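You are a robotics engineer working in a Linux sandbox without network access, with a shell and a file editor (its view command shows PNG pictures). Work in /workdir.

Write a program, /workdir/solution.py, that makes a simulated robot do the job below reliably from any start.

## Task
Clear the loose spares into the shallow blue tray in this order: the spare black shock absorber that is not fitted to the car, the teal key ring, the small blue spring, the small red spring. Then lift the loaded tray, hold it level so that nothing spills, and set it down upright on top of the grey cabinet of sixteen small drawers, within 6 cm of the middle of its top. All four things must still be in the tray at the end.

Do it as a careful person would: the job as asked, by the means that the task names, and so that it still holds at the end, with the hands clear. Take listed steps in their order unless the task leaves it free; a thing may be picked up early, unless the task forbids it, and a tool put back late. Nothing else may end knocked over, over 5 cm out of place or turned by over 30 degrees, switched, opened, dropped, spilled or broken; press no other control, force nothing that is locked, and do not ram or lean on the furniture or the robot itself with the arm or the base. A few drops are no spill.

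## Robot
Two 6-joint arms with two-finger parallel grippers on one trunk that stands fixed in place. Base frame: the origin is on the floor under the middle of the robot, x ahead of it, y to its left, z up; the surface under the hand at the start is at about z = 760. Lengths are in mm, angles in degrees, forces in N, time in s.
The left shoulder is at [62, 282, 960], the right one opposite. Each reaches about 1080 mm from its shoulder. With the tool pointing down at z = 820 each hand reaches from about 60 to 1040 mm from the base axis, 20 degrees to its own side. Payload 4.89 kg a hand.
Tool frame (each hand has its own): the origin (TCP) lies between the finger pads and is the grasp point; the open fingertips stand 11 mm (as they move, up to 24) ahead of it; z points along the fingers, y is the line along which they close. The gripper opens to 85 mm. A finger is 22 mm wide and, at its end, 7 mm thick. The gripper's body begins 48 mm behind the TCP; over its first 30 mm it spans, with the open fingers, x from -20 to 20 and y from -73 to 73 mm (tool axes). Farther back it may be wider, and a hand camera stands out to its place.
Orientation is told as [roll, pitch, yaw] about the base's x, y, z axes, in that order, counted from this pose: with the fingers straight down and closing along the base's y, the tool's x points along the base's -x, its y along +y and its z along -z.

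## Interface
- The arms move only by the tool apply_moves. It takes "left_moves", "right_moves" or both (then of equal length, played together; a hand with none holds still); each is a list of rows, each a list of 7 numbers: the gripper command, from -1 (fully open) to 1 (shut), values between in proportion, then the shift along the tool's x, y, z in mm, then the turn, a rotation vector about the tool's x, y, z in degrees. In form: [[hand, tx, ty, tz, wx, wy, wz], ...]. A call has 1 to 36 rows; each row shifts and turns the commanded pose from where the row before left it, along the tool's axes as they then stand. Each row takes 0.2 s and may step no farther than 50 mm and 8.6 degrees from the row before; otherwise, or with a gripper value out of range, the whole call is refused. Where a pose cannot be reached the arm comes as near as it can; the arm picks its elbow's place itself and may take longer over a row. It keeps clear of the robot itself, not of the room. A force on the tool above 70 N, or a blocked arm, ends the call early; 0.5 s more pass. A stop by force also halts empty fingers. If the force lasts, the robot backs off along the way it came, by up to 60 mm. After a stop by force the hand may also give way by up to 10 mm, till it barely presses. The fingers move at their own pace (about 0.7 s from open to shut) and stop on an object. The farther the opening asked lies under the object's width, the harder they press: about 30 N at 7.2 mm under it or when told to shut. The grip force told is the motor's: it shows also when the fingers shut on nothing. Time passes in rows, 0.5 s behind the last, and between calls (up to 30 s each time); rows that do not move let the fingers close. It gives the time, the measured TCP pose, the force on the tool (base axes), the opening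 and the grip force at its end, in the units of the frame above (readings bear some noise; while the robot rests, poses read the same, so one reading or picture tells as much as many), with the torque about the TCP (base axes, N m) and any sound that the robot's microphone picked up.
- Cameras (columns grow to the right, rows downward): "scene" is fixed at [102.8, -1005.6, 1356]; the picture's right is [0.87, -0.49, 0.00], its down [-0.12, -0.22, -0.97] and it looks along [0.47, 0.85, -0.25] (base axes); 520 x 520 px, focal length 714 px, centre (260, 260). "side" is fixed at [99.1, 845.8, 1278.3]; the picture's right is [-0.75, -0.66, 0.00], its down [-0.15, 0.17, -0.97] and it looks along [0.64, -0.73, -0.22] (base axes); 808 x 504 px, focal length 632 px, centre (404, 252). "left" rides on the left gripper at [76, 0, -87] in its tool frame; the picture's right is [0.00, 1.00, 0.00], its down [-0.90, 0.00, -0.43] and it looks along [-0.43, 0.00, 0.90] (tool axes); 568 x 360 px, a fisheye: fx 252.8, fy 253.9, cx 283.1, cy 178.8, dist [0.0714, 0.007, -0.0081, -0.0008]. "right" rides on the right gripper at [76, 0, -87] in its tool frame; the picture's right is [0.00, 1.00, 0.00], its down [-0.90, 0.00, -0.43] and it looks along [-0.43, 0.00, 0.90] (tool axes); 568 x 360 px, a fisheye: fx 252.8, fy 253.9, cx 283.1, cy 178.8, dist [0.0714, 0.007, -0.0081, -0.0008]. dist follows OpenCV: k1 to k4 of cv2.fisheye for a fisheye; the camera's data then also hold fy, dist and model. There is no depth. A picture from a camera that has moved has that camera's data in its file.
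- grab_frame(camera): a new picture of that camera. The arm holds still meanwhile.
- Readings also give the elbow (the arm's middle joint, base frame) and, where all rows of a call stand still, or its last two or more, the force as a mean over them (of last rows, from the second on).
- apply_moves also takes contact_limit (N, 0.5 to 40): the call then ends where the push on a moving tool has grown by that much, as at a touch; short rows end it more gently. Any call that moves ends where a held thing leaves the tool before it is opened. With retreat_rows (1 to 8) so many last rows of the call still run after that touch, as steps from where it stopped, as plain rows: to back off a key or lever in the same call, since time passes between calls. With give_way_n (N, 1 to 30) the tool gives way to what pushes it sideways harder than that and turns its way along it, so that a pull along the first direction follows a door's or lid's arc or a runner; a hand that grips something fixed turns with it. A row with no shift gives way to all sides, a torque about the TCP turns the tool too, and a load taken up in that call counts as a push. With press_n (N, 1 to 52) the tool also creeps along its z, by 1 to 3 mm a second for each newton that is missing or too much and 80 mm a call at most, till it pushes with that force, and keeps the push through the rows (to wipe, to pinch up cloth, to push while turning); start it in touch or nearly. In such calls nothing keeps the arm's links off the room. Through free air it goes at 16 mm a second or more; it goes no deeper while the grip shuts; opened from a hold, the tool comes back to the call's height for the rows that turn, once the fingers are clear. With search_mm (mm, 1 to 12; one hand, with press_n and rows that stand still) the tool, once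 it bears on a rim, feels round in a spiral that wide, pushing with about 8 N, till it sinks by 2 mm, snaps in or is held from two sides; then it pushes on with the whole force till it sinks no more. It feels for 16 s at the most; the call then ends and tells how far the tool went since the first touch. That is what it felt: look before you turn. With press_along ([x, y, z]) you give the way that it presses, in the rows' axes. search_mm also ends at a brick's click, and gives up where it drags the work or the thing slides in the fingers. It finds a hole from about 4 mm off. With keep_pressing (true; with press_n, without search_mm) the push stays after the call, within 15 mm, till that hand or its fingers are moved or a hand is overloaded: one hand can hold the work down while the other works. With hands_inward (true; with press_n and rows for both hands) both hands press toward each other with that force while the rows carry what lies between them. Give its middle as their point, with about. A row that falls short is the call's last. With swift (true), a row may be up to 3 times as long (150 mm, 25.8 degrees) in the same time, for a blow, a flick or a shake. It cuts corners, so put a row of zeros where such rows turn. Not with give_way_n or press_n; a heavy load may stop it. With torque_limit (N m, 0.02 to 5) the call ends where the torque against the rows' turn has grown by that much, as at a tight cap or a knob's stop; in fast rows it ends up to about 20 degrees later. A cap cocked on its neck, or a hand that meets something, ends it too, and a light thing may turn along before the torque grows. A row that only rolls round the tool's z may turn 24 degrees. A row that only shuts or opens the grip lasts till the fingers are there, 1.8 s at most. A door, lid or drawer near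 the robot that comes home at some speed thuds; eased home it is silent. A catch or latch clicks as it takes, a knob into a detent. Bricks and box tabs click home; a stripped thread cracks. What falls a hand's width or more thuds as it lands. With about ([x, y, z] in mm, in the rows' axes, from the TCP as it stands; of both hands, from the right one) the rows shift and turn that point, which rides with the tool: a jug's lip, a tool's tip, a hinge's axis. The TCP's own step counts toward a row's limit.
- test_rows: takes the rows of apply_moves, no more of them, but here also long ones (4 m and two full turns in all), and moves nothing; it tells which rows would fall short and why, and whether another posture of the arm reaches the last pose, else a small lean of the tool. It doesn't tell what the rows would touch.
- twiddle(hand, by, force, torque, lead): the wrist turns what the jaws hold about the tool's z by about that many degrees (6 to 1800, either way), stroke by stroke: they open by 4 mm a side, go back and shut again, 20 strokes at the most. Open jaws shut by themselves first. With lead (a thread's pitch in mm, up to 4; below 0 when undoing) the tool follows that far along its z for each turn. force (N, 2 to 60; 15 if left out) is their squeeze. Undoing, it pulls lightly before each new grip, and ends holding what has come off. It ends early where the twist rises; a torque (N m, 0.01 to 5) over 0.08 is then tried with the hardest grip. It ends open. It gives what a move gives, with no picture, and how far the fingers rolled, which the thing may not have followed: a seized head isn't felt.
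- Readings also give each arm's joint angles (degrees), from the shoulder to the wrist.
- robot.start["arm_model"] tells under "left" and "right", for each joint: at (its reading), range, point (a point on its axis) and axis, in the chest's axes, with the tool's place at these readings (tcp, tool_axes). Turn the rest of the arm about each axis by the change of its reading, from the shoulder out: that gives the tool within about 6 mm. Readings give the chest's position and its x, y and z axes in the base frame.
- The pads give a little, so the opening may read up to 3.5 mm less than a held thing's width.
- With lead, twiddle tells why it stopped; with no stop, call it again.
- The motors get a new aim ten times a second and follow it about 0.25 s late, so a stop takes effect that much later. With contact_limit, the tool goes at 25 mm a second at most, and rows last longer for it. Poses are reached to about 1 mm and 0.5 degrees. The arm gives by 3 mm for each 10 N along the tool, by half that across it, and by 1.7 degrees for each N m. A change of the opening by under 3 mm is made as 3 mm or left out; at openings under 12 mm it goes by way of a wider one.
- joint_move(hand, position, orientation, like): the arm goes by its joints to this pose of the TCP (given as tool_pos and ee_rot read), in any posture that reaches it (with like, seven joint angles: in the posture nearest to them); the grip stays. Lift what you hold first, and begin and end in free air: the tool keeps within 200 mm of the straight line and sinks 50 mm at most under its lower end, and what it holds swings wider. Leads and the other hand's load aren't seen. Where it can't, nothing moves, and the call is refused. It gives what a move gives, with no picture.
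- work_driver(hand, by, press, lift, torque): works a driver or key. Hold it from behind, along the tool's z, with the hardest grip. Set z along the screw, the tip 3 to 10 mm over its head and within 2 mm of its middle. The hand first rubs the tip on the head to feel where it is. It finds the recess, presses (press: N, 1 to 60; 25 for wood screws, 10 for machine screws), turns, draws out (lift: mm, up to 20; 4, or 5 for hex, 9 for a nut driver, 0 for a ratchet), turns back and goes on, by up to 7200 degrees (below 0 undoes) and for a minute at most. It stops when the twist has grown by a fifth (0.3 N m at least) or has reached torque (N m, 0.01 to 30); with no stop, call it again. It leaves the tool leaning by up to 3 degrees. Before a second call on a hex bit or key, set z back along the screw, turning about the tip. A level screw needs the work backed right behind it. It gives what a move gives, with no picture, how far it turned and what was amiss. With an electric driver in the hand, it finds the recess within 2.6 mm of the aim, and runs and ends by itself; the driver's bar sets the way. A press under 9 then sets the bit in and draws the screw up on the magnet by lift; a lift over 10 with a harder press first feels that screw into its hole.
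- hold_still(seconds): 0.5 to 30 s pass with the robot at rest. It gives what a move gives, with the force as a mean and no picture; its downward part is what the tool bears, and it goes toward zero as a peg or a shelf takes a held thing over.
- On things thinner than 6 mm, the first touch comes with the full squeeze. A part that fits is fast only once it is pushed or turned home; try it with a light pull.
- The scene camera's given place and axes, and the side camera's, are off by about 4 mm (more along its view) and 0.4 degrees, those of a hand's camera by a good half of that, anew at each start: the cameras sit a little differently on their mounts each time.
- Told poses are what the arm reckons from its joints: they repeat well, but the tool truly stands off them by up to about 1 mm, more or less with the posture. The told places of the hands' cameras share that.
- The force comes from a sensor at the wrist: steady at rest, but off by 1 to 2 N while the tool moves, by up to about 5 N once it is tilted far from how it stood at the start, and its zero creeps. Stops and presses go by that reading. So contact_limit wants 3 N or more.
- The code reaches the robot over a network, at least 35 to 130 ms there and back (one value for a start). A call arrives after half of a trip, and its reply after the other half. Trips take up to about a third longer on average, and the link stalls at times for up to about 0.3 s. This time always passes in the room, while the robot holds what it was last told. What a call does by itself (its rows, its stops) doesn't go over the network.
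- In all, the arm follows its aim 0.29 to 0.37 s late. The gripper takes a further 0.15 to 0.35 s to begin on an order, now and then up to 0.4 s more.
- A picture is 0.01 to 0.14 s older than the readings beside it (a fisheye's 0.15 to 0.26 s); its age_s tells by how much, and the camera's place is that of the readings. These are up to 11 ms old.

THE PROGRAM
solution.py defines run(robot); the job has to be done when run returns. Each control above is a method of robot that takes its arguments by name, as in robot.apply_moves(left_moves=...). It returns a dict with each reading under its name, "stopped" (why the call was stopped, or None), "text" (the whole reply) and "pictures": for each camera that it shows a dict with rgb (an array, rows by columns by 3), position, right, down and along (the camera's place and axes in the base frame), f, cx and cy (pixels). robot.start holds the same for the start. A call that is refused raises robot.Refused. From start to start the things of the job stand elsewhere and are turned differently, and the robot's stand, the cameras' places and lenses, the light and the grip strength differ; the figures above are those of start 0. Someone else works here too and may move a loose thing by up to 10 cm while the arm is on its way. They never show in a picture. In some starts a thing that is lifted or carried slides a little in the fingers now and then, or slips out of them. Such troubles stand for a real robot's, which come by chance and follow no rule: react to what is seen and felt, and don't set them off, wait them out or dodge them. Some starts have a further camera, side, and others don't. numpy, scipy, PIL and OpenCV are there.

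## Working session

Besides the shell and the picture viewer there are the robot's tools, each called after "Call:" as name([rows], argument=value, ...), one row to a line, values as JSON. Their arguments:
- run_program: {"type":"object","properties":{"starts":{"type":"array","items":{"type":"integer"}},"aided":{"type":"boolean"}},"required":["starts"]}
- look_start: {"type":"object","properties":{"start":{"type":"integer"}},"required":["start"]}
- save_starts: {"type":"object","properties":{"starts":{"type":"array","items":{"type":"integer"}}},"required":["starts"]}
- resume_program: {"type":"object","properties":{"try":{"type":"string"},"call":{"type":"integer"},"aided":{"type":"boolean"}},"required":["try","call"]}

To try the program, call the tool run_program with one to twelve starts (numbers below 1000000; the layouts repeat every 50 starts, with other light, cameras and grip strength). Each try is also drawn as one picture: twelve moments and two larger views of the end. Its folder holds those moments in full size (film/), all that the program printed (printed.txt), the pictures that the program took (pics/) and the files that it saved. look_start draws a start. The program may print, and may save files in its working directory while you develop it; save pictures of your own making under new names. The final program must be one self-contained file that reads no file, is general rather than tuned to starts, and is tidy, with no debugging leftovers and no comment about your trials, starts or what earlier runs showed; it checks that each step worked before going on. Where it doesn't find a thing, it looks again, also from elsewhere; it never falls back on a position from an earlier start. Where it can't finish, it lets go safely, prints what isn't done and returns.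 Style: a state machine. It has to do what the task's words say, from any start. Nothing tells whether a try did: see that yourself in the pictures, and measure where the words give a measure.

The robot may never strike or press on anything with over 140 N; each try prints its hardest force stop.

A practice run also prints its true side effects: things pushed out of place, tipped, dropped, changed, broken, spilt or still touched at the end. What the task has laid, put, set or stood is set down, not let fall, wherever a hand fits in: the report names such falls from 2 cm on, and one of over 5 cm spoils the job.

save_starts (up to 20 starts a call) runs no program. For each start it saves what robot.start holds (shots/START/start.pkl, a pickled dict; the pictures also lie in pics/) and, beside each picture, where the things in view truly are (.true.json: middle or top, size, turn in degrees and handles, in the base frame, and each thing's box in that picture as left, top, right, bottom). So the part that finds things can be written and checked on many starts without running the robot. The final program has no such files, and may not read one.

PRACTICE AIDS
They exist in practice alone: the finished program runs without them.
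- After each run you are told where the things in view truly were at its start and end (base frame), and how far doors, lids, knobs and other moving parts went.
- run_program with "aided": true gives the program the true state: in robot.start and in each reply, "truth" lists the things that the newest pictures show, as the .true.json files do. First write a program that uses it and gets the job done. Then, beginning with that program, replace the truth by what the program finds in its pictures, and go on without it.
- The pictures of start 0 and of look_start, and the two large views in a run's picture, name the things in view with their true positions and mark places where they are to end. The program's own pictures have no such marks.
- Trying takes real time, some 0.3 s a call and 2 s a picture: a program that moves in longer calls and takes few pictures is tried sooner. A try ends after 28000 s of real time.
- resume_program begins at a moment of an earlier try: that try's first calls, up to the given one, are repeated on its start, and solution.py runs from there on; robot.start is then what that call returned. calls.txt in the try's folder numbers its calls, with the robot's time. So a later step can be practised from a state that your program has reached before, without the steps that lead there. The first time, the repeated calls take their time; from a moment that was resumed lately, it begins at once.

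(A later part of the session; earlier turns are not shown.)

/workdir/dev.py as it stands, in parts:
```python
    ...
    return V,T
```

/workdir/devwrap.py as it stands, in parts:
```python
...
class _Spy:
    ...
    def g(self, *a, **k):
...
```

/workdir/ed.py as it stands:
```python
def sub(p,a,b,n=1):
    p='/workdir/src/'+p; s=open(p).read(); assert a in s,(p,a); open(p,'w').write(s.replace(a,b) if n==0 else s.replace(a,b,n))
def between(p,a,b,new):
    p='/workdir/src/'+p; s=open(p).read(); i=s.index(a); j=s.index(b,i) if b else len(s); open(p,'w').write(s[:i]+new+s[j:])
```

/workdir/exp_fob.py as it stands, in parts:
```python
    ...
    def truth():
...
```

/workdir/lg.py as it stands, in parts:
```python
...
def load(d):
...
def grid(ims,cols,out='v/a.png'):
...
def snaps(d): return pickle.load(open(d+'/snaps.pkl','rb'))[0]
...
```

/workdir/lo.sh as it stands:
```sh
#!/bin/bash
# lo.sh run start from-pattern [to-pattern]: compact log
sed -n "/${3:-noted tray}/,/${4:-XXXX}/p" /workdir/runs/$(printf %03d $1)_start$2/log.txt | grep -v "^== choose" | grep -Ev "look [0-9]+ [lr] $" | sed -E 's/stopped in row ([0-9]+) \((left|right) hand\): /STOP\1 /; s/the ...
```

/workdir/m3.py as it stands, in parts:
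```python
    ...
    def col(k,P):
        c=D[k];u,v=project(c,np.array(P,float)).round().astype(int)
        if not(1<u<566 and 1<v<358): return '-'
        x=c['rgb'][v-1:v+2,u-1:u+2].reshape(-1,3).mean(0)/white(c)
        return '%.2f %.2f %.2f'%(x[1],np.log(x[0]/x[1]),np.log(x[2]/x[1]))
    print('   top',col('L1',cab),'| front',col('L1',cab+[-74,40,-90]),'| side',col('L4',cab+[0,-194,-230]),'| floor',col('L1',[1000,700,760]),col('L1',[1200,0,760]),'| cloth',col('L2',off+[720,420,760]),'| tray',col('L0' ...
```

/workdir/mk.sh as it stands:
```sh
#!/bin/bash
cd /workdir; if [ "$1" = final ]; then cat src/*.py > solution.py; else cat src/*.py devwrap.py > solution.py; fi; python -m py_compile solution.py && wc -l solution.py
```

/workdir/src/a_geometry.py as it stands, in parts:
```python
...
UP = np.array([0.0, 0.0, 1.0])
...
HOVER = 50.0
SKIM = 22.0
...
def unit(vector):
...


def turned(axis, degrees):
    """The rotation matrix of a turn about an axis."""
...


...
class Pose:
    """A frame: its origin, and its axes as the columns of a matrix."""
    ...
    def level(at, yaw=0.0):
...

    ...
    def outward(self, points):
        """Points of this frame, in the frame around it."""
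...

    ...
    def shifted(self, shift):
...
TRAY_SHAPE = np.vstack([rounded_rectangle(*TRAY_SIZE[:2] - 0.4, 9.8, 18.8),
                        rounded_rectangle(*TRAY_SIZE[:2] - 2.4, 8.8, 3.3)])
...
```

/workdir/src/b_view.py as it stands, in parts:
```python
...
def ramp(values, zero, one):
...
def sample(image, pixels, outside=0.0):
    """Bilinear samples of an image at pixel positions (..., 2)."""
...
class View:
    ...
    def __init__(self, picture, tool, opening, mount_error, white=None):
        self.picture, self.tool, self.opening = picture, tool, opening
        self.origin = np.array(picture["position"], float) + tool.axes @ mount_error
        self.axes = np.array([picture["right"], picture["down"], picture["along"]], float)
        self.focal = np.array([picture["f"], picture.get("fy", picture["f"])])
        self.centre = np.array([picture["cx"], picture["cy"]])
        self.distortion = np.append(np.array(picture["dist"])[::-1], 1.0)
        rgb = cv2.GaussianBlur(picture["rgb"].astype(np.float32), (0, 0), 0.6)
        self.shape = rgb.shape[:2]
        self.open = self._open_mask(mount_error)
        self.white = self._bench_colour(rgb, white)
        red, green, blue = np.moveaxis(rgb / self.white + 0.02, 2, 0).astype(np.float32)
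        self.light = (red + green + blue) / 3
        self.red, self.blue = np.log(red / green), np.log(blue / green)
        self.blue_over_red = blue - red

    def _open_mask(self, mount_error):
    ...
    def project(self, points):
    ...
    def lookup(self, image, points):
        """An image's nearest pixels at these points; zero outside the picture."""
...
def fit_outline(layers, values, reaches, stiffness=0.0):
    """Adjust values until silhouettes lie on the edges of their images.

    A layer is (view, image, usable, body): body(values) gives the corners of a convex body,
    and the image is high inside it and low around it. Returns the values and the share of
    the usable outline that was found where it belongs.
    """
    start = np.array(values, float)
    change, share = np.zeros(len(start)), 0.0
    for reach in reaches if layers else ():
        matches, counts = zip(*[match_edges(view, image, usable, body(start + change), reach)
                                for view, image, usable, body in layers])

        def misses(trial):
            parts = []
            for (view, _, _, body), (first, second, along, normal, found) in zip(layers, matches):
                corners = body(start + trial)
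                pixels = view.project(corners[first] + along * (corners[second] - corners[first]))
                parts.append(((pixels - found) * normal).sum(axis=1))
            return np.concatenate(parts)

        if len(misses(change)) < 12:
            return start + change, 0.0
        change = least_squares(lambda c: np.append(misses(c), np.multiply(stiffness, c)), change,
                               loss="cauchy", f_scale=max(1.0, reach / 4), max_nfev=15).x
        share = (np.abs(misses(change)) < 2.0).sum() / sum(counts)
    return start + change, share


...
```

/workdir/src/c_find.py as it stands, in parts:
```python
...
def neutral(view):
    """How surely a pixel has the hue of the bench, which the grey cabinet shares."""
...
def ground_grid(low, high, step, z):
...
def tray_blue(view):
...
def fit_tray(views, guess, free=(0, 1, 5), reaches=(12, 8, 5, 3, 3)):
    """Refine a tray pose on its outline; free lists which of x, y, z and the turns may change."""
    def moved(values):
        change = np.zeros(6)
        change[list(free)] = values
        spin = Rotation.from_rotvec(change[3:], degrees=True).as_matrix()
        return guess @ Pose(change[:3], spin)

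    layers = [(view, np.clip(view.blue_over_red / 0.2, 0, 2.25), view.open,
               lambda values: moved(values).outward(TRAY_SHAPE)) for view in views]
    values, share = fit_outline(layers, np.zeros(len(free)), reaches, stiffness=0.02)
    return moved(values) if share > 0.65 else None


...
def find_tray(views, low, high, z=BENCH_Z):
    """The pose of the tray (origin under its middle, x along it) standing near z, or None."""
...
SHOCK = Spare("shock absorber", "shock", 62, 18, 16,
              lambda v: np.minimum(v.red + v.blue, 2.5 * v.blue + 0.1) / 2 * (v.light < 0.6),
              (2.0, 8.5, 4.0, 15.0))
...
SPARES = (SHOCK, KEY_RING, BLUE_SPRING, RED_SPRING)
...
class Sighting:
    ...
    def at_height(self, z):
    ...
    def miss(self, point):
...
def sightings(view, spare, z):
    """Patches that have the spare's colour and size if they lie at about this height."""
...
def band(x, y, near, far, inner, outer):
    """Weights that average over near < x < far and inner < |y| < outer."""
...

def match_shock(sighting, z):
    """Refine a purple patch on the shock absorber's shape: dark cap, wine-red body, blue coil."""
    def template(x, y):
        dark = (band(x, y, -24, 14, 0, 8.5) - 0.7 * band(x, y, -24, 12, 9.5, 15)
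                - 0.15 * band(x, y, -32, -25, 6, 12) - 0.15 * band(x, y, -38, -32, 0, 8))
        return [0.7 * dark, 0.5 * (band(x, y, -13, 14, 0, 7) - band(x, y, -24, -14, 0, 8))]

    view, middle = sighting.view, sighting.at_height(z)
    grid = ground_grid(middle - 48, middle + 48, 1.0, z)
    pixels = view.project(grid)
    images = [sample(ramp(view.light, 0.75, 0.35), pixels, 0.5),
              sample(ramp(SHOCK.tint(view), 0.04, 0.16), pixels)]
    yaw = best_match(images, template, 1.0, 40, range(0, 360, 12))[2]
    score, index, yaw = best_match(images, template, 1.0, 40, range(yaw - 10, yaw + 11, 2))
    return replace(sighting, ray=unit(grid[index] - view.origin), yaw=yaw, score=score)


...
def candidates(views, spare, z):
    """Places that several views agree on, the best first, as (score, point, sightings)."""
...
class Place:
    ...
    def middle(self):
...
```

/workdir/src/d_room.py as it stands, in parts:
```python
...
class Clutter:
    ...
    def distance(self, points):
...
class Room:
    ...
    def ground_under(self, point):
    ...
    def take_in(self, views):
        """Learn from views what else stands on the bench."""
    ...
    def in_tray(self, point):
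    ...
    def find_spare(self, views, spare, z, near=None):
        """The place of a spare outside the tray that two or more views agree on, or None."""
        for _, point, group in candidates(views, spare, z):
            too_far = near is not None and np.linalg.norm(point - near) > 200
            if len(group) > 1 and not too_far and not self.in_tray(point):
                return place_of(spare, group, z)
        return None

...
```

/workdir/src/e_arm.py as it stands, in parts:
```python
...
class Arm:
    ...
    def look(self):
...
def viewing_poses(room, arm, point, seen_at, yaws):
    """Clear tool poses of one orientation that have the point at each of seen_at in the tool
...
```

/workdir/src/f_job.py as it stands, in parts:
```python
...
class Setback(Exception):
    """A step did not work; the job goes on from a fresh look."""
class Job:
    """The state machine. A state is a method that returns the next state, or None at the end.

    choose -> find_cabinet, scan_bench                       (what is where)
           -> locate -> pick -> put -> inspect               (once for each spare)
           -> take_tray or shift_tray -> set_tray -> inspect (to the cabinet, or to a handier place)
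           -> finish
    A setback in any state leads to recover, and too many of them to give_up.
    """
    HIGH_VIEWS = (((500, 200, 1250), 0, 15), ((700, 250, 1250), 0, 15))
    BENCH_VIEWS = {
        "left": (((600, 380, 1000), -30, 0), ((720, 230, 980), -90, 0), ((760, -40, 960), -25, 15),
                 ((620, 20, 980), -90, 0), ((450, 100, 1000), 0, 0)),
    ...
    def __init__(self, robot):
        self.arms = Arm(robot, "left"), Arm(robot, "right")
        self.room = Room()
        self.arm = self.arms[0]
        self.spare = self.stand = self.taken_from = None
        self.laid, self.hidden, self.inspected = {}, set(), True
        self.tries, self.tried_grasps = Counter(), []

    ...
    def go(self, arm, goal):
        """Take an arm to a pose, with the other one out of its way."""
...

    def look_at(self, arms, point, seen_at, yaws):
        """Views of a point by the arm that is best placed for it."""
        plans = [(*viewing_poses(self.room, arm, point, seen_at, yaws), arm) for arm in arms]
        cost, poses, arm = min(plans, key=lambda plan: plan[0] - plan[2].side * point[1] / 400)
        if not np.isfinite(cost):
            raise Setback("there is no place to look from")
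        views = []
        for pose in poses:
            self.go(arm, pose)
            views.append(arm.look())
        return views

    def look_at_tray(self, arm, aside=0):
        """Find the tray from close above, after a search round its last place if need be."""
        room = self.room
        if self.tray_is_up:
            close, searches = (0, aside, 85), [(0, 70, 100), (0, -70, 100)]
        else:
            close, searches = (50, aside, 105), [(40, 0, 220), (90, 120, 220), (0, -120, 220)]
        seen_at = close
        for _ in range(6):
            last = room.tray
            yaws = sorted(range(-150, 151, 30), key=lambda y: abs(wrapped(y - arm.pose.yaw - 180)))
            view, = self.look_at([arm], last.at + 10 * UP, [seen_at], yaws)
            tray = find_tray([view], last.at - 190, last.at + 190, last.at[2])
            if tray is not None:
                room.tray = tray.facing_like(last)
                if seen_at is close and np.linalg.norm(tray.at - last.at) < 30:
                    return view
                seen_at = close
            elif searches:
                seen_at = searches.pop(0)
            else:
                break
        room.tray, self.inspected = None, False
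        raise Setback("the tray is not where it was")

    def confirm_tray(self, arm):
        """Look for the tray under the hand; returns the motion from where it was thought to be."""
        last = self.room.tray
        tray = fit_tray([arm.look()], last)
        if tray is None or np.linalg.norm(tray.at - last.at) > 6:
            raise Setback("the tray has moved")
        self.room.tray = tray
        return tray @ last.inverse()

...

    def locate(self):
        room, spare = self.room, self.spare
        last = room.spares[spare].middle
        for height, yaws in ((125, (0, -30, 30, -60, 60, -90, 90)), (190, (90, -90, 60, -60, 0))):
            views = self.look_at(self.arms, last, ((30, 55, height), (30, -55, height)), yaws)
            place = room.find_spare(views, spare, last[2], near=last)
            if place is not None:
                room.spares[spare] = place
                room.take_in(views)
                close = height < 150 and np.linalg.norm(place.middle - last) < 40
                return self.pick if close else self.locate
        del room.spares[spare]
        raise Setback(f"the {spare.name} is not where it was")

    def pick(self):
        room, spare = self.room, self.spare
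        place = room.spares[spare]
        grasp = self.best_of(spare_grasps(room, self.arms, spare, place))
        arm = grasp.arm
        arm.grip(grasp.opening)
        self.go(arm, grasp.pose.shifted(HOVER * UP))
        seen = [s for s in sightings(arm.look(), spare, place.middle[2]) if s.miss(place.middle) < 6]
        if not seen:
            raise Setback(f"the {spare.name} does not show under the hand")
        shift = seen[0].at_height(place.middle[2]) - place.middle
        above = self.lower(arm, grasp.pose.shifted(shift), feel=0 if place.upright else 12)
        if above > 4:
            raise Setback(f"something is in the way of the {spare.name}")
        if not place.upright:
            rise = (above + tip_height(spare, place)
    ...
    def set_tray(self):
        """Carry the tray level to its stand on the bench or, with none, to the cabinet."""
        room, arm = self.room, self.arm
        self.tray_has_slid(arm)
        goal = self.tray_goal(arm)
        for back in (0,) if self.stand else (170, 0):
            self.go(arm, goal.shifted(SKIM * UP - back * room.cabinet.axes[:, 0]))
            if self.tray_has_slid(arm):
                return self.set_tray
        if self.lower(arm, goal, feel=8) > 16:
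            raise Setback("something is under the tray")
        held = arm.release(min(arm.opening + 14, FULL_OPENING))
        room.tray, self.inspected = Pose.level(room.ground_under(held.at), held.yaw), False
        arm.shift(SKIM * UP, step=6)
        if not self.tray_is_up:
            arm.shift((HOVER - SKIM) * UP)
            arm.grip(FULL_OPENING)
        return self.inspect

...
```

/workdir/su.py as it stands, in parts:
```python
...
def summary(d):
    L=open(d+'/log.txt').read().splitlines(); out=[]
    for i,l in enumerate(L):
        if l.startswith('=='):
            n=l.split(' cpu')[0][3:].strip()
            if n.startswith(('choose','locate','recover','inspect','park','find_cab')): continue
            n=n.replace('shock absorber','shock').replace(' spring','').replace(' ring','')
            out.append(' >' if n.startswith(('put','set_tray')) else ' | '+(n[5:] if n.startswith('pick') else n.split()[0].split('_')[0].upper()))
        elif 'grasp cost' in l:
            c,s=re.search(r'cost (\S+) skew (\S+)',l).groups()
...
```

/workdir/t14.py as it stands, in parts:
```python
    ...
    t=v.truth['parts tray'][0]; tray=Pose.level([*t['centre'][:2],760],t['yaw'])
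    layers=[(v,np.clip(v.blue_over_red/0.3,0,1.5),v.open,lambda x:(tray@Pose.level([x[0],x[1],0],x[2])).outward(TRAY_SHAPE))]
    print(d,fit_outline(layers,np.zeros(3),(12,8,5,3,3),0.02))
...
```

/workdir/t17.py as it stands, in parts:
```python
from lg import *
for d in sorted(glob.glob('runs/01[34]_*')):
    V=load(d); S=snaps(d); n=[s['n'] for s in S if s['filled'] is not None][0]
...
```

View /workdir/v/a.png

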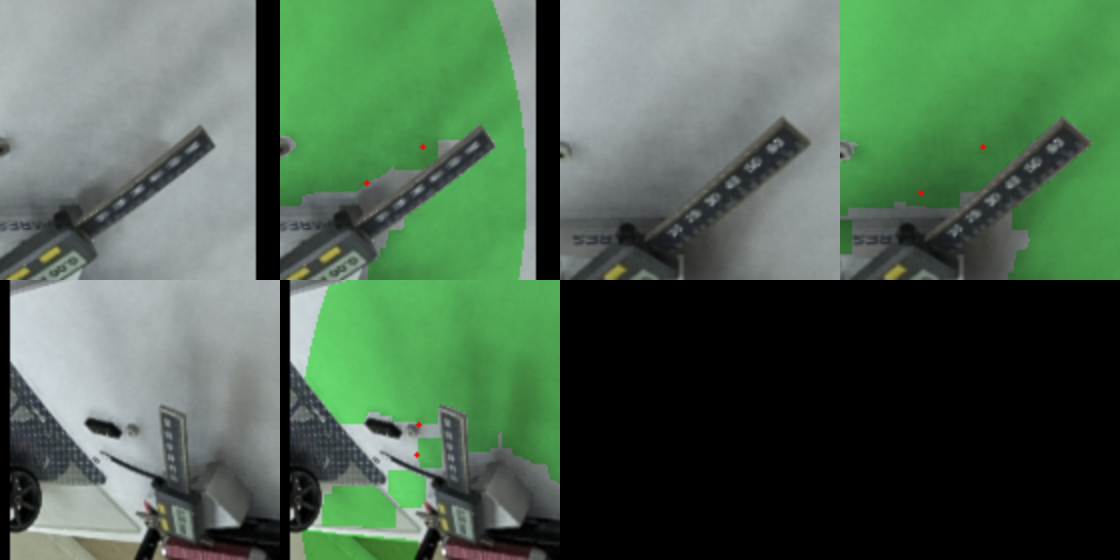

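```bash
cd /workdir; cat > t22.py <<'E'
from t13 import *
import collections
F=collections.defaultdict(list)
for d in sorted(glob.glob('runs/01[134]_*')):
    try: V=load(d)
    except Exception as e: continue
    plain_of={}
    for i,v in enumerate(V):
        if v.e['state'] not in('scan_bench','locate','pick') or v.origin[2]>1200: continue
        if v.e['state']!='scan_bench' and v.e['spare']!='shock absorber': continue
        t=v.truth.get('shock absorber',[None])[0]
        plain=np.maximum(neutral(v)*(v.light>0.45),tray_blue(v))
        for s in sightings(v,SHOCK,780):
            ok=t is not None and s.miss(np.array(t['centre']))<10
            pose=Pose.level(s.at_height(780),s.yaw); ring=ground_grid((-30,-20),(31,21),2.0,-4).reshape(-1,3); ring=pose.outward(ring[np.abs(ring[:,1])>13])
            F[ok,v.e['state']=='scan_bench'].append((s.score,v.lookup(plain,ring).mean()))
for k,f in F.items():
    f=np.array(f); p=[0,2,10,50] if k[0] else [50,90,98,100]
    print('true' if k[0] else 'decoy','far' if k[1] else 'near',len(f),'score',np.percentile(f[:,0],p),'plain',np.percentile(f[:,1],p),'mix',np.percentile(f[:,0]*0.5+0.5*f[:,1],p))
for d in sorted(glob.glob('runs/01[134]_*')):
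    L=pickle.load(open(d+'/log.pkl','rb')); last={}
    for e in L:
        for t in e['truth'] or []:
            if t['name'] in('shock absorber','key ring','parts tray') and 'centre' in t:
                c=np.array(t['centre']); o=last.get(t['name']); last[t['name']]=c
                if o is not None and np.linalg.norm(c-o)>30 and abs(c[2]-o[2])<20 and e['state'] not in('inspect','set_tray') and not(e['state']=='put' and t['name']!='parts tray'): print(d[5:],t['name'],e['state'],o,c)
E
python t22.py
```

```text
Traceback (most recent call last):
  File "/workdir/t22.py", line 10, in <module>
    if v.e['state']!='scan_bench' and v.e['spare']!='shock absorber': continue
                                      ~~~^^^^^^^^^
KeyError: 'spare'
```

```bash
cd /workdir; sed -i 's/runs\/01\[134\]_/runs\/01[34]_/' t22.py; python t22.py
```

```text
decoy far 394 score [0.55 0.7  0.77 0.83] plain [0.11 0.37 0.94 1.  ] mix [0.34 0.54 0.82 0.84]
true far 58 score [0.81 0.81 0.84 0.91] plain [0.66 0.72 0.73 0.8 ] mix [0.74 0.76 0.81 0.85]
decoy near 838 score [0.54 0.67 0.73 0.83] plain [0.13 0.44 0.83 1.  ] mix [0.35 0.51 0.66 0.81]
true near 129 score [0.63 0.67 0.71 0.88] plain [0.35 0.37 0.56 0.8 ] mix [0.52 0.53 0.63 0.85]
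013_start1 key ring locate [ 839. -111.  777.] [ 903. -131.  777.]
013_start13 key ring locate [891. -93. 777.] [ 885. -184.  777.]
013_start17 key ring pick [970.  67. 777.] [922.  46. 777.]
014_start8 shock absorber locate [ 834. -328.  781.] [ 849. -359.  772.]
```

```bash
cd /workdir; cat > t23.py <<'E'
from t13 import *
R=[]
for d in sorted(glob.glob('runs/01[34]_*')):
    V=load(d)
    for i,v in enumerate(V):
        if v.e['state'] not in('scan_bench','locate','pick') or v.origin[2]>1200: continue
        if v.e['state']!='scan_bench' and v.e['spare']!='shock absorber': continue
        t=v.truth.get('shock absorber',[None])[0]
        plain=np.maximum(neutral(v)*(v.light>0.45),tray_blue(v))
        for s in sightings(v,SHOCK,780):
            ok=t is not None and s.miss(np.array(t['centre']))<10
            pose=Pose.level(s.at_height(780),s.yaw); ring=ground_grid((-30,-20),(31,21),2.0,-4).reshape(-1,3); ring=pose.outward(ring[np.abs(ring[:,1])>13])
            pl=v.lookup(plain,ring).mean(); g=v.project(pose.outward(ground_grid((-45,-45),(45,45),0.75,0))).astype(np.float32)
            im=cv2.remap(np.ascontiguousarray(v.rgb[:,:,::-1]),g[...,0],g[...,1],cv2.INTER_LINEAR); cv2.putText(im,'%.2f %.2f'%(s.score,pl),(2,10),0,0.38,(0,255,255),1); R.append((ok,(s.score+pl)/2,im))
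dec=sorted([r for r in R if not r[0]],key=lambda r:-r[1]); tr=sorted([r for r in R if r[0]],key=lambda r:r[1])
grid([r[2] for r in dec[:48:2]]+[r[2] for r in tr[:12]],12)
E
python t23.py
```

```text
(no output)
```

View /workdir/v/a.png

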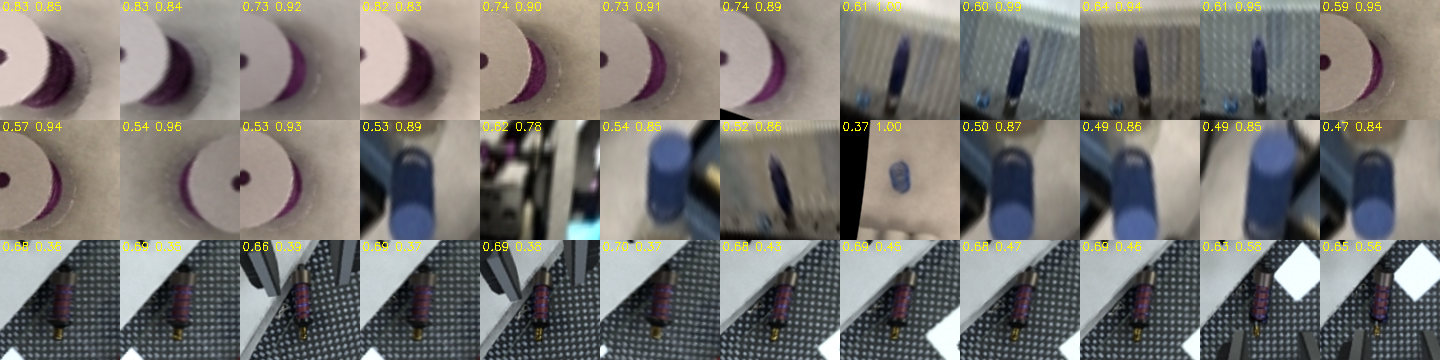

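```bash
cd /workdir; cat > t24.py <<'E'
from t13 import *
R=[]
for d in sorted(glob.glob('runs/01[34]_*')):
    V=load(d)
    for i,v in enumerate(V):
        if v.e['state'] not in('scan_bench','locate','pick') or v.origin[2]>1200: continue
        if v.e['state']!='scan_bench' and v.e['spare']!='shock absorber': continue
        t=v.truth.get('shock absorber',[None])[0]
        for s in sightings(v,SHOCK,780):
            ok=t is not None and s.miss(np.array(t['centre']))<10
            pose=Pose.level(s.at_height(780),s.yaw); g=v.project(pose.outward(ground_grid((-40,-20),(41,21),1.0,0)))
            R.append((ok,s.score,v.e['state']=='scan_bench',np.stack([sample(x,g) for x in (v.light,v.red,v.blue)]),d))
pickle.dump(R,open('/tmp/R.pkl','wb'))
for far in (True,False):
    T=np.array([r[3] for r in R if r[0] and r[2]==far]); 
    for c,n in enumerate(('light','red','blue')):
        p=T[:,c,::4,18:23].mean(2); print(n,np.median(p,0)); print('  sd',p.std(0))
E
python t24.py
```

```text
light [1.02 0.96 0.87 0.28 0.22 0.29 0.29 0.25 0.24 0.25 0.25 0.25 0.24 0.26 0.23 0.23 0.35 0.37 0.41 0.41 0.41]
  sd [0.06 0.07 0.13 0.25 0.1  0.07 0.07 0.04 0.04 0.05 0.04 0.05 0.05 0.05 0.07 0.07 0.11 0.13 0.3  0.3  0.22]
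red [ 0.    0.    0.    0.02  0.06  0.11  0.13  0.33  0.48  0.49  0.5   0.48  0.48  0.38  0.08  0.11  0.11  0.09 -0.02 -0.03 -0.03]
  sd [0.   0.01 0.01 0.03 0.03 0.02 0.02 0.09 0.1  0.09 0.06 0.06 0.07 0.07 0.13 0.07 0.04 0.04 0.05 0.03 0.02]
blue [ 0.    0.    0.   -0.04 -0.07 -0.1  -0.09  0.09  0.28  0.3   0.22  0.27  0.21  0.24  0.19 -0.26 -0.32 -0.26 -0.01  0.01  0.01]
  sd [0.01 0.01 0.01 0.05 0.05 0.03 0.02 0.08 0.1  0.06 0.07 0.06 0.07 0.07 0.11 0.22 0.17 0.12 0.08 0.03 0.02]
light [1.04 1.02 0.96 0.42 0.25 0.28 0.28 0.26 0.29 0.28 0.3  0.3  0.3  0.29 0.21 0.18 0.35 0.37 0.41 0.42 0.42]
  sd [0.21 0.19 0.26 0.27 0.14 0.09 0.11 0.1  0.05 0.06 0.06 0.06 0.06 0.06 0.08 0.15 0.12 0.12 0.22 0.21 0.22]
red [ 0.    0.    0.    0.01  0.07  0.1   0.11  0.33  0.49  0.53  0.54  0.49  0.48  0.41  0.07  0.09  0.1   0.08 -0.02 -0.04 -0.04]
  sd [0.01 0.01 0.01 0.03 0.05 0.02 0.03 0.12 0.12 0.1  0.1  0.1  0.09 0.11 0.14 0.06 0.05 0.06 0.06 0.03 0.02]
blue [ 0.    0.    0.   -0.   -0.06 -0.09 -0.08  0.1   0.25  0.27  0.23  0.29  0.24  0.27  0.2  -0.11 -0.3  -0.23  0.    0.03  0.03]
  sd [0.02 0.01 0.02 0.06 0.08 0.05 0.03 0.12 0.12 0.09 0.1  0.1  0.1  0.09 0.14 0.18 0.19 0.17 0.12 0.04 0.02]
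```

```bash
cd /workdir; cat > t25.py <<'E'
from dev import *
R=pickle.load(open('/tmp/R.pkl','rb')); x,y=np.meshgrid(np.arange(-40,41.),np.arange(-20,21.),indexing='ij')
ok=np.array([r[0] for r in R]); far=np.array([r[2] for r in R])
def feats(P):
    l,r,b=P; m=lambda im,*a:(im*band(x,y,*a)).sum()
    purple=ramp(r,0.15,0.35)*ramp(b,0.0,0.12); 
    return [m(purple,-8,10,0,4), m(purple,-23,-15,0,5), m(purple,17,30,0,5), m(purple,-12,14,10,16), m(ramp(r,0.03,0.08)*ramp(r,0.3,0.2)*ramp(b,0,-0.05)*(l<0.55),-22,-16,0,4), m(ramp(b,-0.12,-0.3)*ramp(r,0.35,0.2),18,31,0,4)]
F=np.array([feats(r[3]) for r in R]); S=np.array([r[1] for r in R])
for i,n in enumerate(['body','cap purple','end purple','side purple','bronze','gold']):
    print(n,'true',np.percentile(F[ok,i],[0,2,10,50,90,100]),'decoy',np.percentile(F[~ok,i],[0,10,50,90,98,100]))
for name,c in (('A',F[:,0]-F[:,1]-F[:,2]-F[:,3]),('B',0.5*(F[:,0]-F[:,1]-F[:,2]-F[:,3])+0.3*F[:,4]+0.4*F[:,5]),('C',S+0.5*(F[:,0]-F[:,1]-F[:,2]-F[:,3])+0.3*F[:,4]+0.4*F[:,5]),('D',S*(F[:,0]-F[:,1]-F[:,2]-F[:,3]+F[:,4])/2)):
    print(name,'true',np.percentile(c[ok],[0,2,10,50]),'decoy',np.percentile(c[~ok],[50,90,98,99.5,100]))
E
python t25.py
```

```text
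body true [0.68 0.73 0.82 0.94 1.   1.  ] decoy [0.   0.   0.02 0.5  0.86 1.  ]
cap purple true [0. 0. 0. 0. 0. 0.] decoy [0.   0.   0.   0.   0.51 0.87]
end purple true [0.   0.   0.   0.   0.04 0.24] decoy [0.   0.   0.   0.07 0.33 0.94]
side purple true [0.   0.   0.   0.   0.   0.05] decoy [0.   0.   0.   0.11 0.37 0.73]
bronze true [0.41 0.45 0.67 0.94 1.   1.  ] decoy [0.   0.   0.   0.43 0.89 1.  ]
gold true [0.   0.   0.14 0.41 0.63 0.84] decoy [0.   0.   0.   0.17 0.55 0.99]
A true [0.49 0.67 0.81 0.94] decoy [0.   0.37 0.72 0.83 0.92]
B true [0.57 0.63 0.71 0.9 ] decoy [0.04 0.28 0.46 0.53 0.68]
C true [1.33 1.37 1.51 1.8 ] decoy [0.62 0.88 1.06 1.15 1.22]
D true [0.43 0.47 0.58 0.84] decoy [0.02 0.18 0.28 0.36 0.45]
```

```bash
cd /workdir; cat > /tmp/e4.py <<'E'
import sys; sys.path.insert(0,'/workdir')
from ed import *
sub('c_find.py','''def match_shock(sighting, z):
    """Refine a purple patch on the shock absorber's shape: dark cap, wine-red body, blue coil."""
''','''def shock_colours(view, pose):
    """How well the colours along a pose are the shock's: bronze cap, purple body, brass rod."""
    grid = ground_grid((-32, -18), (33, 19), 1.0, 0)
    x, y = grid[..., 0], grid[..., 1]
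    pixels = view.project(pose.outward(grid))
    light, red, blue = (sample(image, pixels) for image in (view.light, view.red, view.blue))
    purple = ramp(red, 0.15, 0.35) * ramp(blue, 0, 0.12)
    bronze = ramp(red, 0.03, 0.08) * ramp(red, 0.3, 0.2) * ramp(blue, 0, -0.05) * (light < 0.55)
    brass = ramp(blue, -0.12, -0.3) * ramp(red, 0.35, 0.2)
    body_only = (band(x, y, -8, 10, 0, 4) - band(x, y, -23, -15, 0, 5)
                 - band(x, y, 17, 30, 0, 5) - band(x, y, -12, 14, 10, 16))
    return np.sum(0.5 * purple * body_only + 0.3 * bronze * band(x, y, -22, -16, 0, 4)
                  + 0.4 * brass * band(x, y, 18, 31, 0, 4))


def match_shock(sighting, z):
    """Refine a purple patch on the shock absorber's shape, and score it by shape and colours."""
''')
sub('c_find.py','''    return replace(sighting, ray=unit(grid[index] - view.origin), yaw=yaw, score=score)''','''    score += shock_colours(view, Pose.level(grid[index], yaw)) - 0.8
    return replace(sighting, ray=unit(grid[index] - view.origin), yaw=yaw, score=score)''')
E
python /tmp/e4.py; cat > t17.py <<'E'
from lg import *
N={'shock':'shock absorber','fob':'key ring','spring':'shock spring'}
for d in sorted(glob.glob('runs/%s_*'%sys.argv[1])):
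    V=load(d); S=snaps(d); n=[s['n'] for s in S if s['filled'] is not None][0]
    vs=[v for v in V[:n] if v.origin[2]<1200]; out=[]
    for sp in SPARES:
        T=np.array([t['centre'] for v in V[:n] for t in v.truth.get(N[sp.kind],[])]); o=[]
        for s,p,g in candidates(vs,sp,775)[:3]:
            ok=len(T) and np.linalg.norm((p-T)[:,:2],axis=1).min()<25
            if len(g)>1: o.append(('*%.1f/%d'%(s,len(g))) if ok else '%.1f/%d@%d,%d,%d'%(s,len(g),*p))
        out.append(' '.join(o))
    print(d[5:],' | '.join(out))
E
python t17.py '01[34]'
```

```text
013_start0 *2.1/2 | *2.9/4 | *5.0/5 | *6.0/6
013_start1 *2.1/2 | *4.8/5 | *6.8/7 | *3.6/4
013_start13 *3.3/3 | *4.7/5 | *4.0/4 | *4.0/4
013_start17 *2.0/2 | *2.7/3 | *5.0/5 | *5.0/5
013_start2 *2.1/2 | *3.7/4 | *6.0/6 | *6.0/6
013_start4 *3.7/4 | *4.8/5 | *5.0/5 | *5.0/5
013_start5 *4.0/4 | *5.8/6 | *7.0/7 | *6.0/6
013_start6 *3.7/4 | *5.7/6 | *6.0/6 | *5.0/5
014_start0 *3.1/3 | *3.0/4 | *5.0/5 | *6.0/6
014_start12 *3.6/4 | *4.8/5 | *4.9/5 | *5.0/5
014_start14 *2.1/2 | *2.8/3 | *6.0/6 | *7.0/7
014_start15 *2.2/2 | *4.7/5 | *7.0/7 | *7.3/8
014_start16 *3.3/3 | *3.8/4 | *6.0/6 1.9/2@727,-68,786 | *4.0/4
014_start7 *3.2/3 | *3.7/4 | *7.0/7 | *5.0/5
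014_start8 *3.7/4 | *4.6/5 | *6.0/6 | *6.0/6
014_start9 *3.6/4 | *3.8/4 | *4.5/5 | *6.0/6
```

```bash
cd /workdir; cat > /tmp/e5.py <<'E'
import sys; sys.path.insert(0,'/workdir')
from ed import *
between('f_job.py','    def locate(','    def pick(','''    def locate(self):
        """Find the spare from close by, in two views."""
        room, spare = self.room, self.spare
        last = room.spares[spare].middle
        for height, yaws in ((125, (0, -30, 30, -60, 60, -90, 90)), (190, (90, -90, 60, -60, 0))):
            self.views = self.look_at(self.arms, last, ((30, 55, height), (30, -55, height)), yaws)
            place = room.find_spare(self.views, spare, last[2], near=last)
            if place is None:
                continue
            room.spares[spare] = place
            room.take_in(self.views)
            if height > 150 or np.linalg.norm(place.middle - last) > 40:
                return self.locate
            crowded = room.clutter.distance(place.middle[None] + 25 * UP)[0] < 50
            return self.look_round if crowded else self.pick
        del room.spares[spare]
        raise Setback(f"the {spare.name} is not where it was")

    def look_round(self):
        """See a spare among other things from both sides too, to learn where fingers have room."""
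        room, spare = self.room, self.spare
        place, views = room.spares[spare], []
        for yaws in ((90, 120, 60), (-90, -120, -60)):
            views += self.look_at(self.arms, place.middle, [(10, 0, 115)], yaws, most_cost=6)
        room.spares[spare] = room.find_spare(self.views + views, spare, place.middle[2]) or place
        room.take_in(views)
        return self.pick

''')
between('f_job.py','    def look_at(','    def look_at_tray(','''    def look_at(self, arms, point, seen_at, yaws, most_cost=50):
        """Views of a point by the arm that is best placed for it; none if neither is."""
        plans = [(*viewing_poses(self.room, arm, point, seen_at, yaws), arm) for arm in arms]
        cost, poses, arm = min(plans, key=lambda plan: plan[0] - plan[2].side * point[1] / 400)
        views = []
        for pose in poses if cost < most_cost else ():
            self.go(arm, pose)
            views.append(arm.look())
        return views

''')
sub('f_job.py','''            view, = self.look_at([arm], last.at + 10 * UP, [seen_at], yaws)
            tray = find_tray([view], last.at - 190, last.at + 190, last.at[2])
''','''            views = self.look_at([arm], last.at + 10 * UP, [seen_at], yaws)
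            tray = find_tray(views, last.at - 190, last.at + 190, last.at[2]) if views else None
''')
sub('f_job.py','''                    return view
''','''                    return views[0]
''')
sub('f_job.py','''        self.tries, self.tried_grasps = Counter(), []''','''        self.tries, self.tried_grasps, self.views = Counter(), [], []''')
sub('f_job.py','''           -> locate -> pick -> put -> inspect               (once for each spare)''','''           -> locate, look_round -> pick -> put -> inspect   (once for each spare)''')
sub('d_room.py','''            too_far = near is not None and np.linalg.norm(point - near) > 200
            if len(group) > 1 and not too_far and not self.in_tray(point):
''','''            too_far = near is not None and np.linalg.norm(point - near) > 200
            too_high = point[2] > self.ground_under(point)[2] + 55
            if len(group) > 1 and not (too_far or too_high or self.in_tray(point)):
''')
E
python /tmp/e5.py; ./mk.sh; cat > su.sh <<'E'
#!/bin/bash
cd /workdir; python su.py "$@" | sed -E 's/ the (shock absorber|key ring)//g; s/something is in the way of/BLOCKED/g; s/does not show under the hand/NOSHOW/g; s/is not where it was/GONE/g; s/lose_load is not in the hand/LOST/g; s/STOP\(the held thing left[^)]*\)/LEFT/g'
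E
chmod +x su.sh; sed -i "s/'park','find_cab'/'park','find_cab','look_round'/" su.py
W=170 ./lo.sh 14 0 "== take_tray" "== recover" | grep -v "^ #[0-9]* [lr] n"; W=170 ./lo.sh 14 8 "== set_tray" "== inspect"; W=170 ./lo.sh 14 9 "== put key" "== inspect" | cut -c1-150
```

```text
1851 solution.py
== take_tray  cpu 32
 noted tray [584.7 45.1 760.0] yaw 70.1 tilt 0.0 |true-est [-1.7 0.9 0.0] yaw -110 tilt 0
 grasp cost 1.1 skew 0 open 85 
 noted tray [582.7 44.7 760.0] yaw 70.0 tilt 0.0 |true-est [0.3 1.3 0.0] yaw -110 tilt 0
 lower goal [578.2 32.3 780.7] yaw -110 pitch 28 roll 0 above 0.0
 !! confirm_tray the tray has moved
== recover  cpu 35
== take_tray  cpu 36
 noted tray [582.5 45.5 760.0] yaw 70.2 tilt 0.0 |true-est [0.5 0.5 0.0] yaw -110 tilt 0
 grasp cost 1.3 skew 0 open 85 
 noted tray [583.9 46.2 760.0] yaw 70.2 tilt 0.0 |true-est [-0.9 -0.2 0.0] yaw -110 tilt 0
 lower goal [587.6 56.4 780.7] yaw 70 pitch -28 roll 0 above -0.7
 noted tray [583.4 46.9 760.0] yaw 70.1 tilt 0.0 |true-est [-0.4 -0.9 0.0] yaw -110 tilt 0
== set_tray  cpu 38
 #178 look 57 l shock abs [568.0 26.0 794.0] 19 tilt 36 | parts tra [583.0 46.0 792.0] -110 | key ring [592.0 61.0 789.0] -158 | shock spr [591.0 9.0 798.0] -17 | shock s
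 held tray yaw 70 true-est [-0.2 -0.9 0.0] yaw -110 tilt 0
 in hand  [583.2 46.9 782.0] yaw 70.1 tilt 0.0 true-est [-0.2 -0.9 0.0] yaw -110 tilt 0
 #180 look 58 l shock abs [822.0 291.0 1093.0] 89 tilt 36 | parts tra [808.0 312.0 1092.0] -40 | key ring [797.0 326.0 1090.0] -88 | shock spr [846.0 307.0 1098.0] 53 | s
 held tray yaw 140 true-est [0.4 -0.6 -0.1] yaw -40 tilt 0
 in hand  [807.6 312.6 1082.1] yaw 140.0 tilt 0.1 true-est [0.4 -0.6 -0.1] yaw -40 tilt 0
 #182 look 59 l shock abs [991.0 290.0 1092.0] 89 tilt 36 | parts tra [978.0 311.0 1091.0] -40 | key ring [967.0 324.0 1088.0] -88 | shock spr [1015.0 306.0 1097.0] 53 | 
 held tray yaw 140 true-est [1.2 -0.6 -0.4] yaw -40 tilt 0
 in hand  [976.8 311.6 1081.4] yaw 140.1 tilt 0.1 true-est [1.2 -0.6 -0.4] yaw -40 tilt 0
 lower goal [969.7 318.5 1080.3] yaw 140 pitch -28 roll 0 above 0.2
 noted tray [976.4 311.4 1060.0] yaw 140.1 tilt 0.0 |true-est [1.6 -0.4 21.0] yaw -40 tilt 0
== inspect  cpu 38
 #187 look 60 l shock abs [991.0 290.0 1072.0] 89 tilt 36 | parts tra [977.0 311.0 1070.0] -40 | key ring [966.0 324.0 1067.0] -88 | shock spr [1015.0 305.0 1076.0] 53 | 
 noted tray [977.3 310.9 1060.0] yaw 140.0 tilt 0.0 |true-est [-0.3 0.1 0.0] yaw -40 tilt 0
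 noted in tray shock absorber [-23.0 4.5 4.0] yaw -56.0 tilt 0.0 |
 noted in tray key ring [23.0 -3.5 4.0] yaw 116.0 tilt 0.0 |
 noted in tray blue spring [-33.0 -23.5 4.0] yaw -180.0 tilt 0.0 |
 noted in tray red spring [34.0 12.5 4.0] yaw -0.0 tilt 0.0 |
== finish  cpu 39
== park  cpu 39
== set_tray  cpu 40
 #203 look 63 l shock abs [500.0 -53.0 793.0] 75 tilt 72 | parts tra [521.0 -46.0 791.0] -158 | key ring [538.0 -43.0 789.0] -115 | shock spr [557.0 -47.0 798.0] 25 | sho
 held tray yaw 21 true-est [0.3 0.6 -0.2] yaw -158 tilt 0
 in hand  [520.7 -46.6 781.2] yaw 21.3 tilt 0.0 true-est [0.3 0.6 -0.2] yaw -158 tilt 0
 #204 l n21 t456 [764.8 216.8 1102.6] [-0.3 -22.0 -9.6] w 74.9 23.2 F [0.8 1.1 0.0] 
 #205 look 64 l shock abs [742.0 222.0 1091.0] 43 tilt 74 | parts tra [764.0 217.0 1090.0] 171 tilt 2 | key ring [781.0 211.0 1088.0] -146 tilt 2 | shock spr [794.0 198.0
 held tray yaw -10 true-est [0.3 0.7 -2.4] yaw 171 tilt 2
 in hand  [763.7 216.3 1082.4] yaw -9.8 tilt 0.4 true-est [0.3 0.7 -2.4] yaw 171 tilt 2
 #206 l n9 t459 [935.2 214.2 1102.3] [0.4 -22.0 -10.4] w 74.9 23.6 F [1.5 1.6 0.3] 
 #207 look 65 l shock abs [913.0 220.0 1082.0] 41 tilt 83 | parts tra [935.0 214.0 1084.0] 170 tilt 8 | key ring [951.0 208.0 1084.0] -147 tilt 8 | shock spr [964.0 196.0
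 held tray yaw -10 true-est [0.9 0.1 -8.1] yaw 170 tilt 8
 in hand SLID [936.2 214.4 1073.3] yaw -10.4 tilt 7.4 true-est [0.1 -0.5 0.8] yaw 170 tilt 8
== set_tray  cpu 40
 #208 look 66 l shock abs [913.0 220.0 1083.0] 41 tilt 83 | shock spr [964.0 196.0 1095.0] -7 tilt 8
 held tray yaw -10 true-est [0.1 -0.5 0.8] yaw 170 tilt 8
 in hand  [936.2 214.4 1073.3] yaw -10.4 tilt 7.4 true-est [0.1 -0.5 0.8] yaw 170 tilt 8
 #209 l n15 t463 [751.3 213.8 1110.7] [-0.9 -15.0 -9.8] w 74.9 23.2 F [1.3 0.6 0.1] 
 #210 look 67 l shock abs [726.0 220.0 1087.0] 42 tilt 80 | parts tra [749.0 214.0 1087.0] 170 tilt 3 | key ring [765.0 208.0 1085.0] -147 tilt 3 | shock spr [778.0 195.0
 held tray yaw -10 true-est [0.4 -0.1 -4.8] yaw 170 tilt 3
 in hand  [748.7 214.0 1081.8] yaw -10.1 tilt 0.5 true-est [0.4 -0.1 -4.8] yaw 170 tilt 3
 #211 l n9 t465 [921.7 215.8 1109.7] [-0.4 -14.8 -10.0] w 74.9 23.3 F [0.4 1.1 -0.2] 
 #212 look 68 l shock abs [897.0 222.0 1086.0] 42 tilt 75 | parts tra [919.0 216.0 1086.0] 170 tilt 3 | key ring [935.0 210.0 1084.0] -147 tilt 3 | shock spr [948.0 197.0
 held tray yaw -10 true-est [0.0 -0.3 -4.8] yaw 170 tilt 3
 in hand  [919.0 216.3 1080.8] yaw -10.2 tilt 0.2 true-est [0.0 -0.3 -4.8] yaw 170 tilt 3
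 #213 l n25 t469 [919.8 213.9 1094.3] [-0.4 -14.3 -10.0] w 74.9 23.7 F [1.0 0.8 1.3] STOP14 touch
 lower goal [921.3 214.4 1088.9] yaw -10 pitch 15 roll 1 above 5.4
 #214 l n1 t470 [919.8 213.9 1094.3] [-0.4 -14.3 -10.0] w 84.6 0.0 F [1.2 0.5 0.6] 
 #215 l n4 t472 [920.5 213.7 1115.3] [-0.4 -14.3 -10.0] w 84.6 0.1 F [1.5 1.3 0.2] 
 noted tray [916.9 214.5 1060.0] yaw -10.2 tilt 0.0 |true-est [2.1 1.5 16.0] yaw 170 tilt 3
== inspect  cpu 40
== put key ring cpu 18
 #90 r n15 t182 [548.7 67.6 874.5] [0.1 -0.2 60.1] w 18.5 27.6 F [0.4 -0.1 -0.3] 
 #91 look 30 r key ring [549.0 77.0 849.0] 76 tilt 12
 held key ring yaw 60 true-est [-4.3 10.7 -1.6] yaw 76 tilt 12
 noted tray [522.5 24.7 760.0] yaw 3.9 tilt 0.0 |true-est [0.5 -1.7 0.0] yaw 4 tilt 0
 #92 r n11 t186 [494.7 20.5 825.5] [0.0 -12.0 33.7] w 18.5 27.9 F [-0.3 0.6 -0.2] 
 #93 look 31 r key ring [504.0 31.0 803.0] 49
 held key ring yaw 34 true-est [1.7 11.1 0.7] yaw 49 tilt 0
 noted tray [523.2 23.4 760.0] yaw 3.9 tilt 0.0 |true-est [-0.2 -0.4 0.0] yaw 4 tilt 0
 #94 r n21 t190 [496.1 18.7 799.0] [0.1 -12.7 33.7] w 18.5 28.1 F [-0.7 -0.1 0.5] STOP13 touch
 lower goal [495.9 18.6 790.6] yaw 34 pitch 12 roll -0 above 8.4
 #95 look 32 r shock abs [548.0 29.0 772.0] 60 tilt 36 | parts tra [523.0 24.0 770.0] 4 | key ring [505.0 30.0 779.0] 48 tilt 11
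 held key ring yaw 34 true-est [1.1 11.7 3.1] yaw 48 tilt 11
 noted tray [523.5 23.7 760.0] yaw 3.7 tilt 0.0 |true-est [-0.5 0.3 0.0] yaw 4 tilt 0
 !! put the key ring met something above the tray's floor
== recover key ring cpu 19
 #96 r n7 t192 [496.1 18.3 849.5] [0.1 -12.2 33.7] w 18.5 28.3 F [-0.5 0.4 -0.7] 
== put key ring cpu 19
 #97 r n6 t194 [566.8 48.7 875.1] [0.1 -0.2 29.7] w 18.5 27.9 F [-0.3 0.2 -0.2] 
 #98 look 33 r key ring [573.0 57.0 852.0] 43 tilt 2
 held key ring yaw 30 true-est [2.9 11.8 0.8] yaw 43 tilt 2
 noted tray [523.9 24.9 760.0] yaw 3.7 tilt 0.0 |true-est [-0.9 -0.9 0.0] yaw 4 tilt 0
 #99 r n8 t197 [499.7 13.3 826.3] [0.1 -12.1 43.6] w 18.5 28.4 F [0.0 0.4 -0.2] 
 #100 look 34 r key ring [507.0 25.0 806.0] 57 tilt 10
 held key ring yaw 44 true-est [-0.3 10.9 2.8] yaw 57 tilt 10
 noted tray [523.3 23.9 760.0] yaw 3.7 tilt 0.0 |true-est [-0.3 0.1 0.0] yaw 4 tilt 0
 #101 r n21 t202 [498.5 11.8 790.8] [0.1 -12.0 43.6] w 17.9 28.2 F [-0.4 0.3 0.2] STOP21 touch
 lower goal [498.4 12.0 790.6] yaw 43 pitch 12 roll -0 above 0.2
 #102 look 35 r key ring [506.0 23.0 768.0] 55 tilt 2
 held key ring yaw 44 true-est [-0.0 10.4 0.4] yaw 55 tilt 2
 noted tray [523.5 24.0 760.0] yaw 3.6 tilt 0.0 |true-est [-0.5 0.0 0.0] yaw 4 tilt 0
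 #103 r n1 t204 [497.6 10.9 790.6] [0.0 -12.5 43.6] w 22.9 0.0 F [-0.2 0.7 -0.2] 
 #104 r n7 t206 [497.9 11.1 840.4] [0.0 -12.5 43.6] w 22.9 0.0 F [-0.5 0.4 -0.8] 
 #105 r n1 t208 [497.9 11.2 840.4] [0.0 -12.5 43.6] w 85.3 0.2 F [-0.3 0.1 -0.7] 
 noted in tray key ring [-18.2 -10.2 4.1] yaw 40.2 tilt 0.2 |
== inspect key ring cpu 20
```

```bash
cd /workdir; sed -i "s/for d in (.*):/for d in ('runs\/014_start0','runs\/014_start7'):/; s/blue_over_red\/0.3,0,1.5/blue_over_red\/0.2,0,2.25/" t14.py; python t14.py
```

```text
runs/014_start0 (array([ 0.95,  1.17, -0.06]), np.float64(0.4973821989528796))
135 192
runs/014_start7 (array([ 0.39, -0.61,  0.02]), np.float64(0.9714285714285714))
174 179
```

View /workdir/v/a.png

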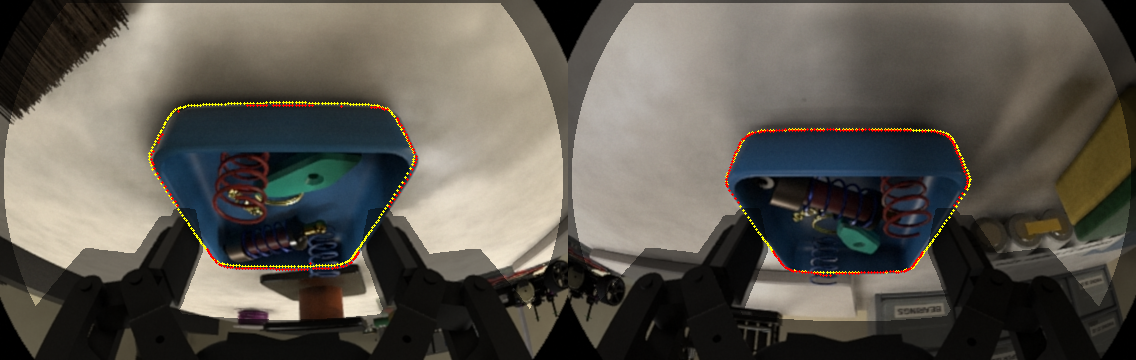

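```bash
cd /workdir; cat > /tmp/e6.py <<'E'
import sys; sys.path.insert(0,'/workdir')
from ed import *
sub('b_view.py','''        self.blue_over_red = blue - red
''','''        shade = 0.25 * cv2.GaussianBlur(self.light, (0, 0), 8) + 0.04
        self.blueness = np.clip((blue - red) / shade, 0, 4)
''')
sub('c_find.py','''    layers = [(view, np.clip(view.blue_over_red / 0.2, 0, 2.25), view.open,
               lambda values: moved(values).outward(TRAY_SHAPE)) for view in views]
''','''    layers = [(view, view.blueness, view.open, lambda values: moved(values).outward(TRAY_SHAPE))
              for view in views]
''')
sub('b_view.py','share = (np.abs(misses(change)) < 2.0).sum() / sum(counts)','share = (np.abs(misses(change)) < 0.7 * reach).sum() / sum(counts)')
sub('f_job.py','tray = fit_tray([arm.look()], last)','tray = fit_tray([arm.look()], last, reaches=(12, 8, 5, 5))')
sub('f_job.py','''        for back in (0,) if self.stand else (170, 0):
            self.go(arm, goal.shifted(SKIM * UP - back * room.cabinet.axes[:, 0]))
''','''        for back, height in [(0, SKIM)] if self.stand else [(170, HOVER), (0, SKIM)]:
            self.go(arm, goal.shifted(height * UP - back * room.cabinet.axes[:, 0]))
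''')
E
python /tmp/e6.py; cat > t15.py <<'E'
from lg import *
rng=np.random.default_rng(0); R={}
for d in sorted(glob.glob('runs/01[34]_*')):
    V=load(d)
    for i,v in enumerate(V):
        if v.e['state'] not in('take_tray','put','shift_tray') or 'parts tray' not in v.truth: continue
        t=v.truth['parts tray'][0]
        if abs(t['centre'][2]-770)>1: continue
        tray=Pose.level([*t['centre'][:2],760],t['yaw'])
        a=rng.uniform(0,360); wrong=tray.shifted(turned(UP,a)[:,0]*rng.uniform(15,60))
        for k in ((12,8,5,3,3),(12,8,5,5)):
            out=[]
            for g in (tray,wrong):
                layers=[(v,v.blueness,v.open,lambda x:(g@Pose.level([x[0],x[1],0],x[2])).outward(TRAY_SHAPE))]
                x,s=fit_outline(layers,np.zeros(3),k,0.02); out+=[np.hypot(*x[:2]),s]
            R.setdefault(k,[]).append(out)
for k,r in R.items():
    r=np.array(r); print(k,len(r),'true share',np.percentile(r[:,1],[0,2,10,50]),'err',np.percentile(r[:,0],[50,90,100]),'wrong share(unmoved)',np.sort(r[r[:,2]<6,3])[-4:])
E
python t15.py; ./mk.sh
```

```text
(12, 8, 5, 3, 3) 267 true share [0.79 0.88 0.94 1.  ] err [1.08 1.9  3.46] wrong share(unmoved) [0.48 0.5  0.5  0.65]
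(12, 8, 5, 5) 267 true share [0.81 0.92 0.94 1.  ] err [1.08 1.9  3.44] wrong share(unmoved) [0.48 0.56 0.56 0.68]
1852 solution.py
```

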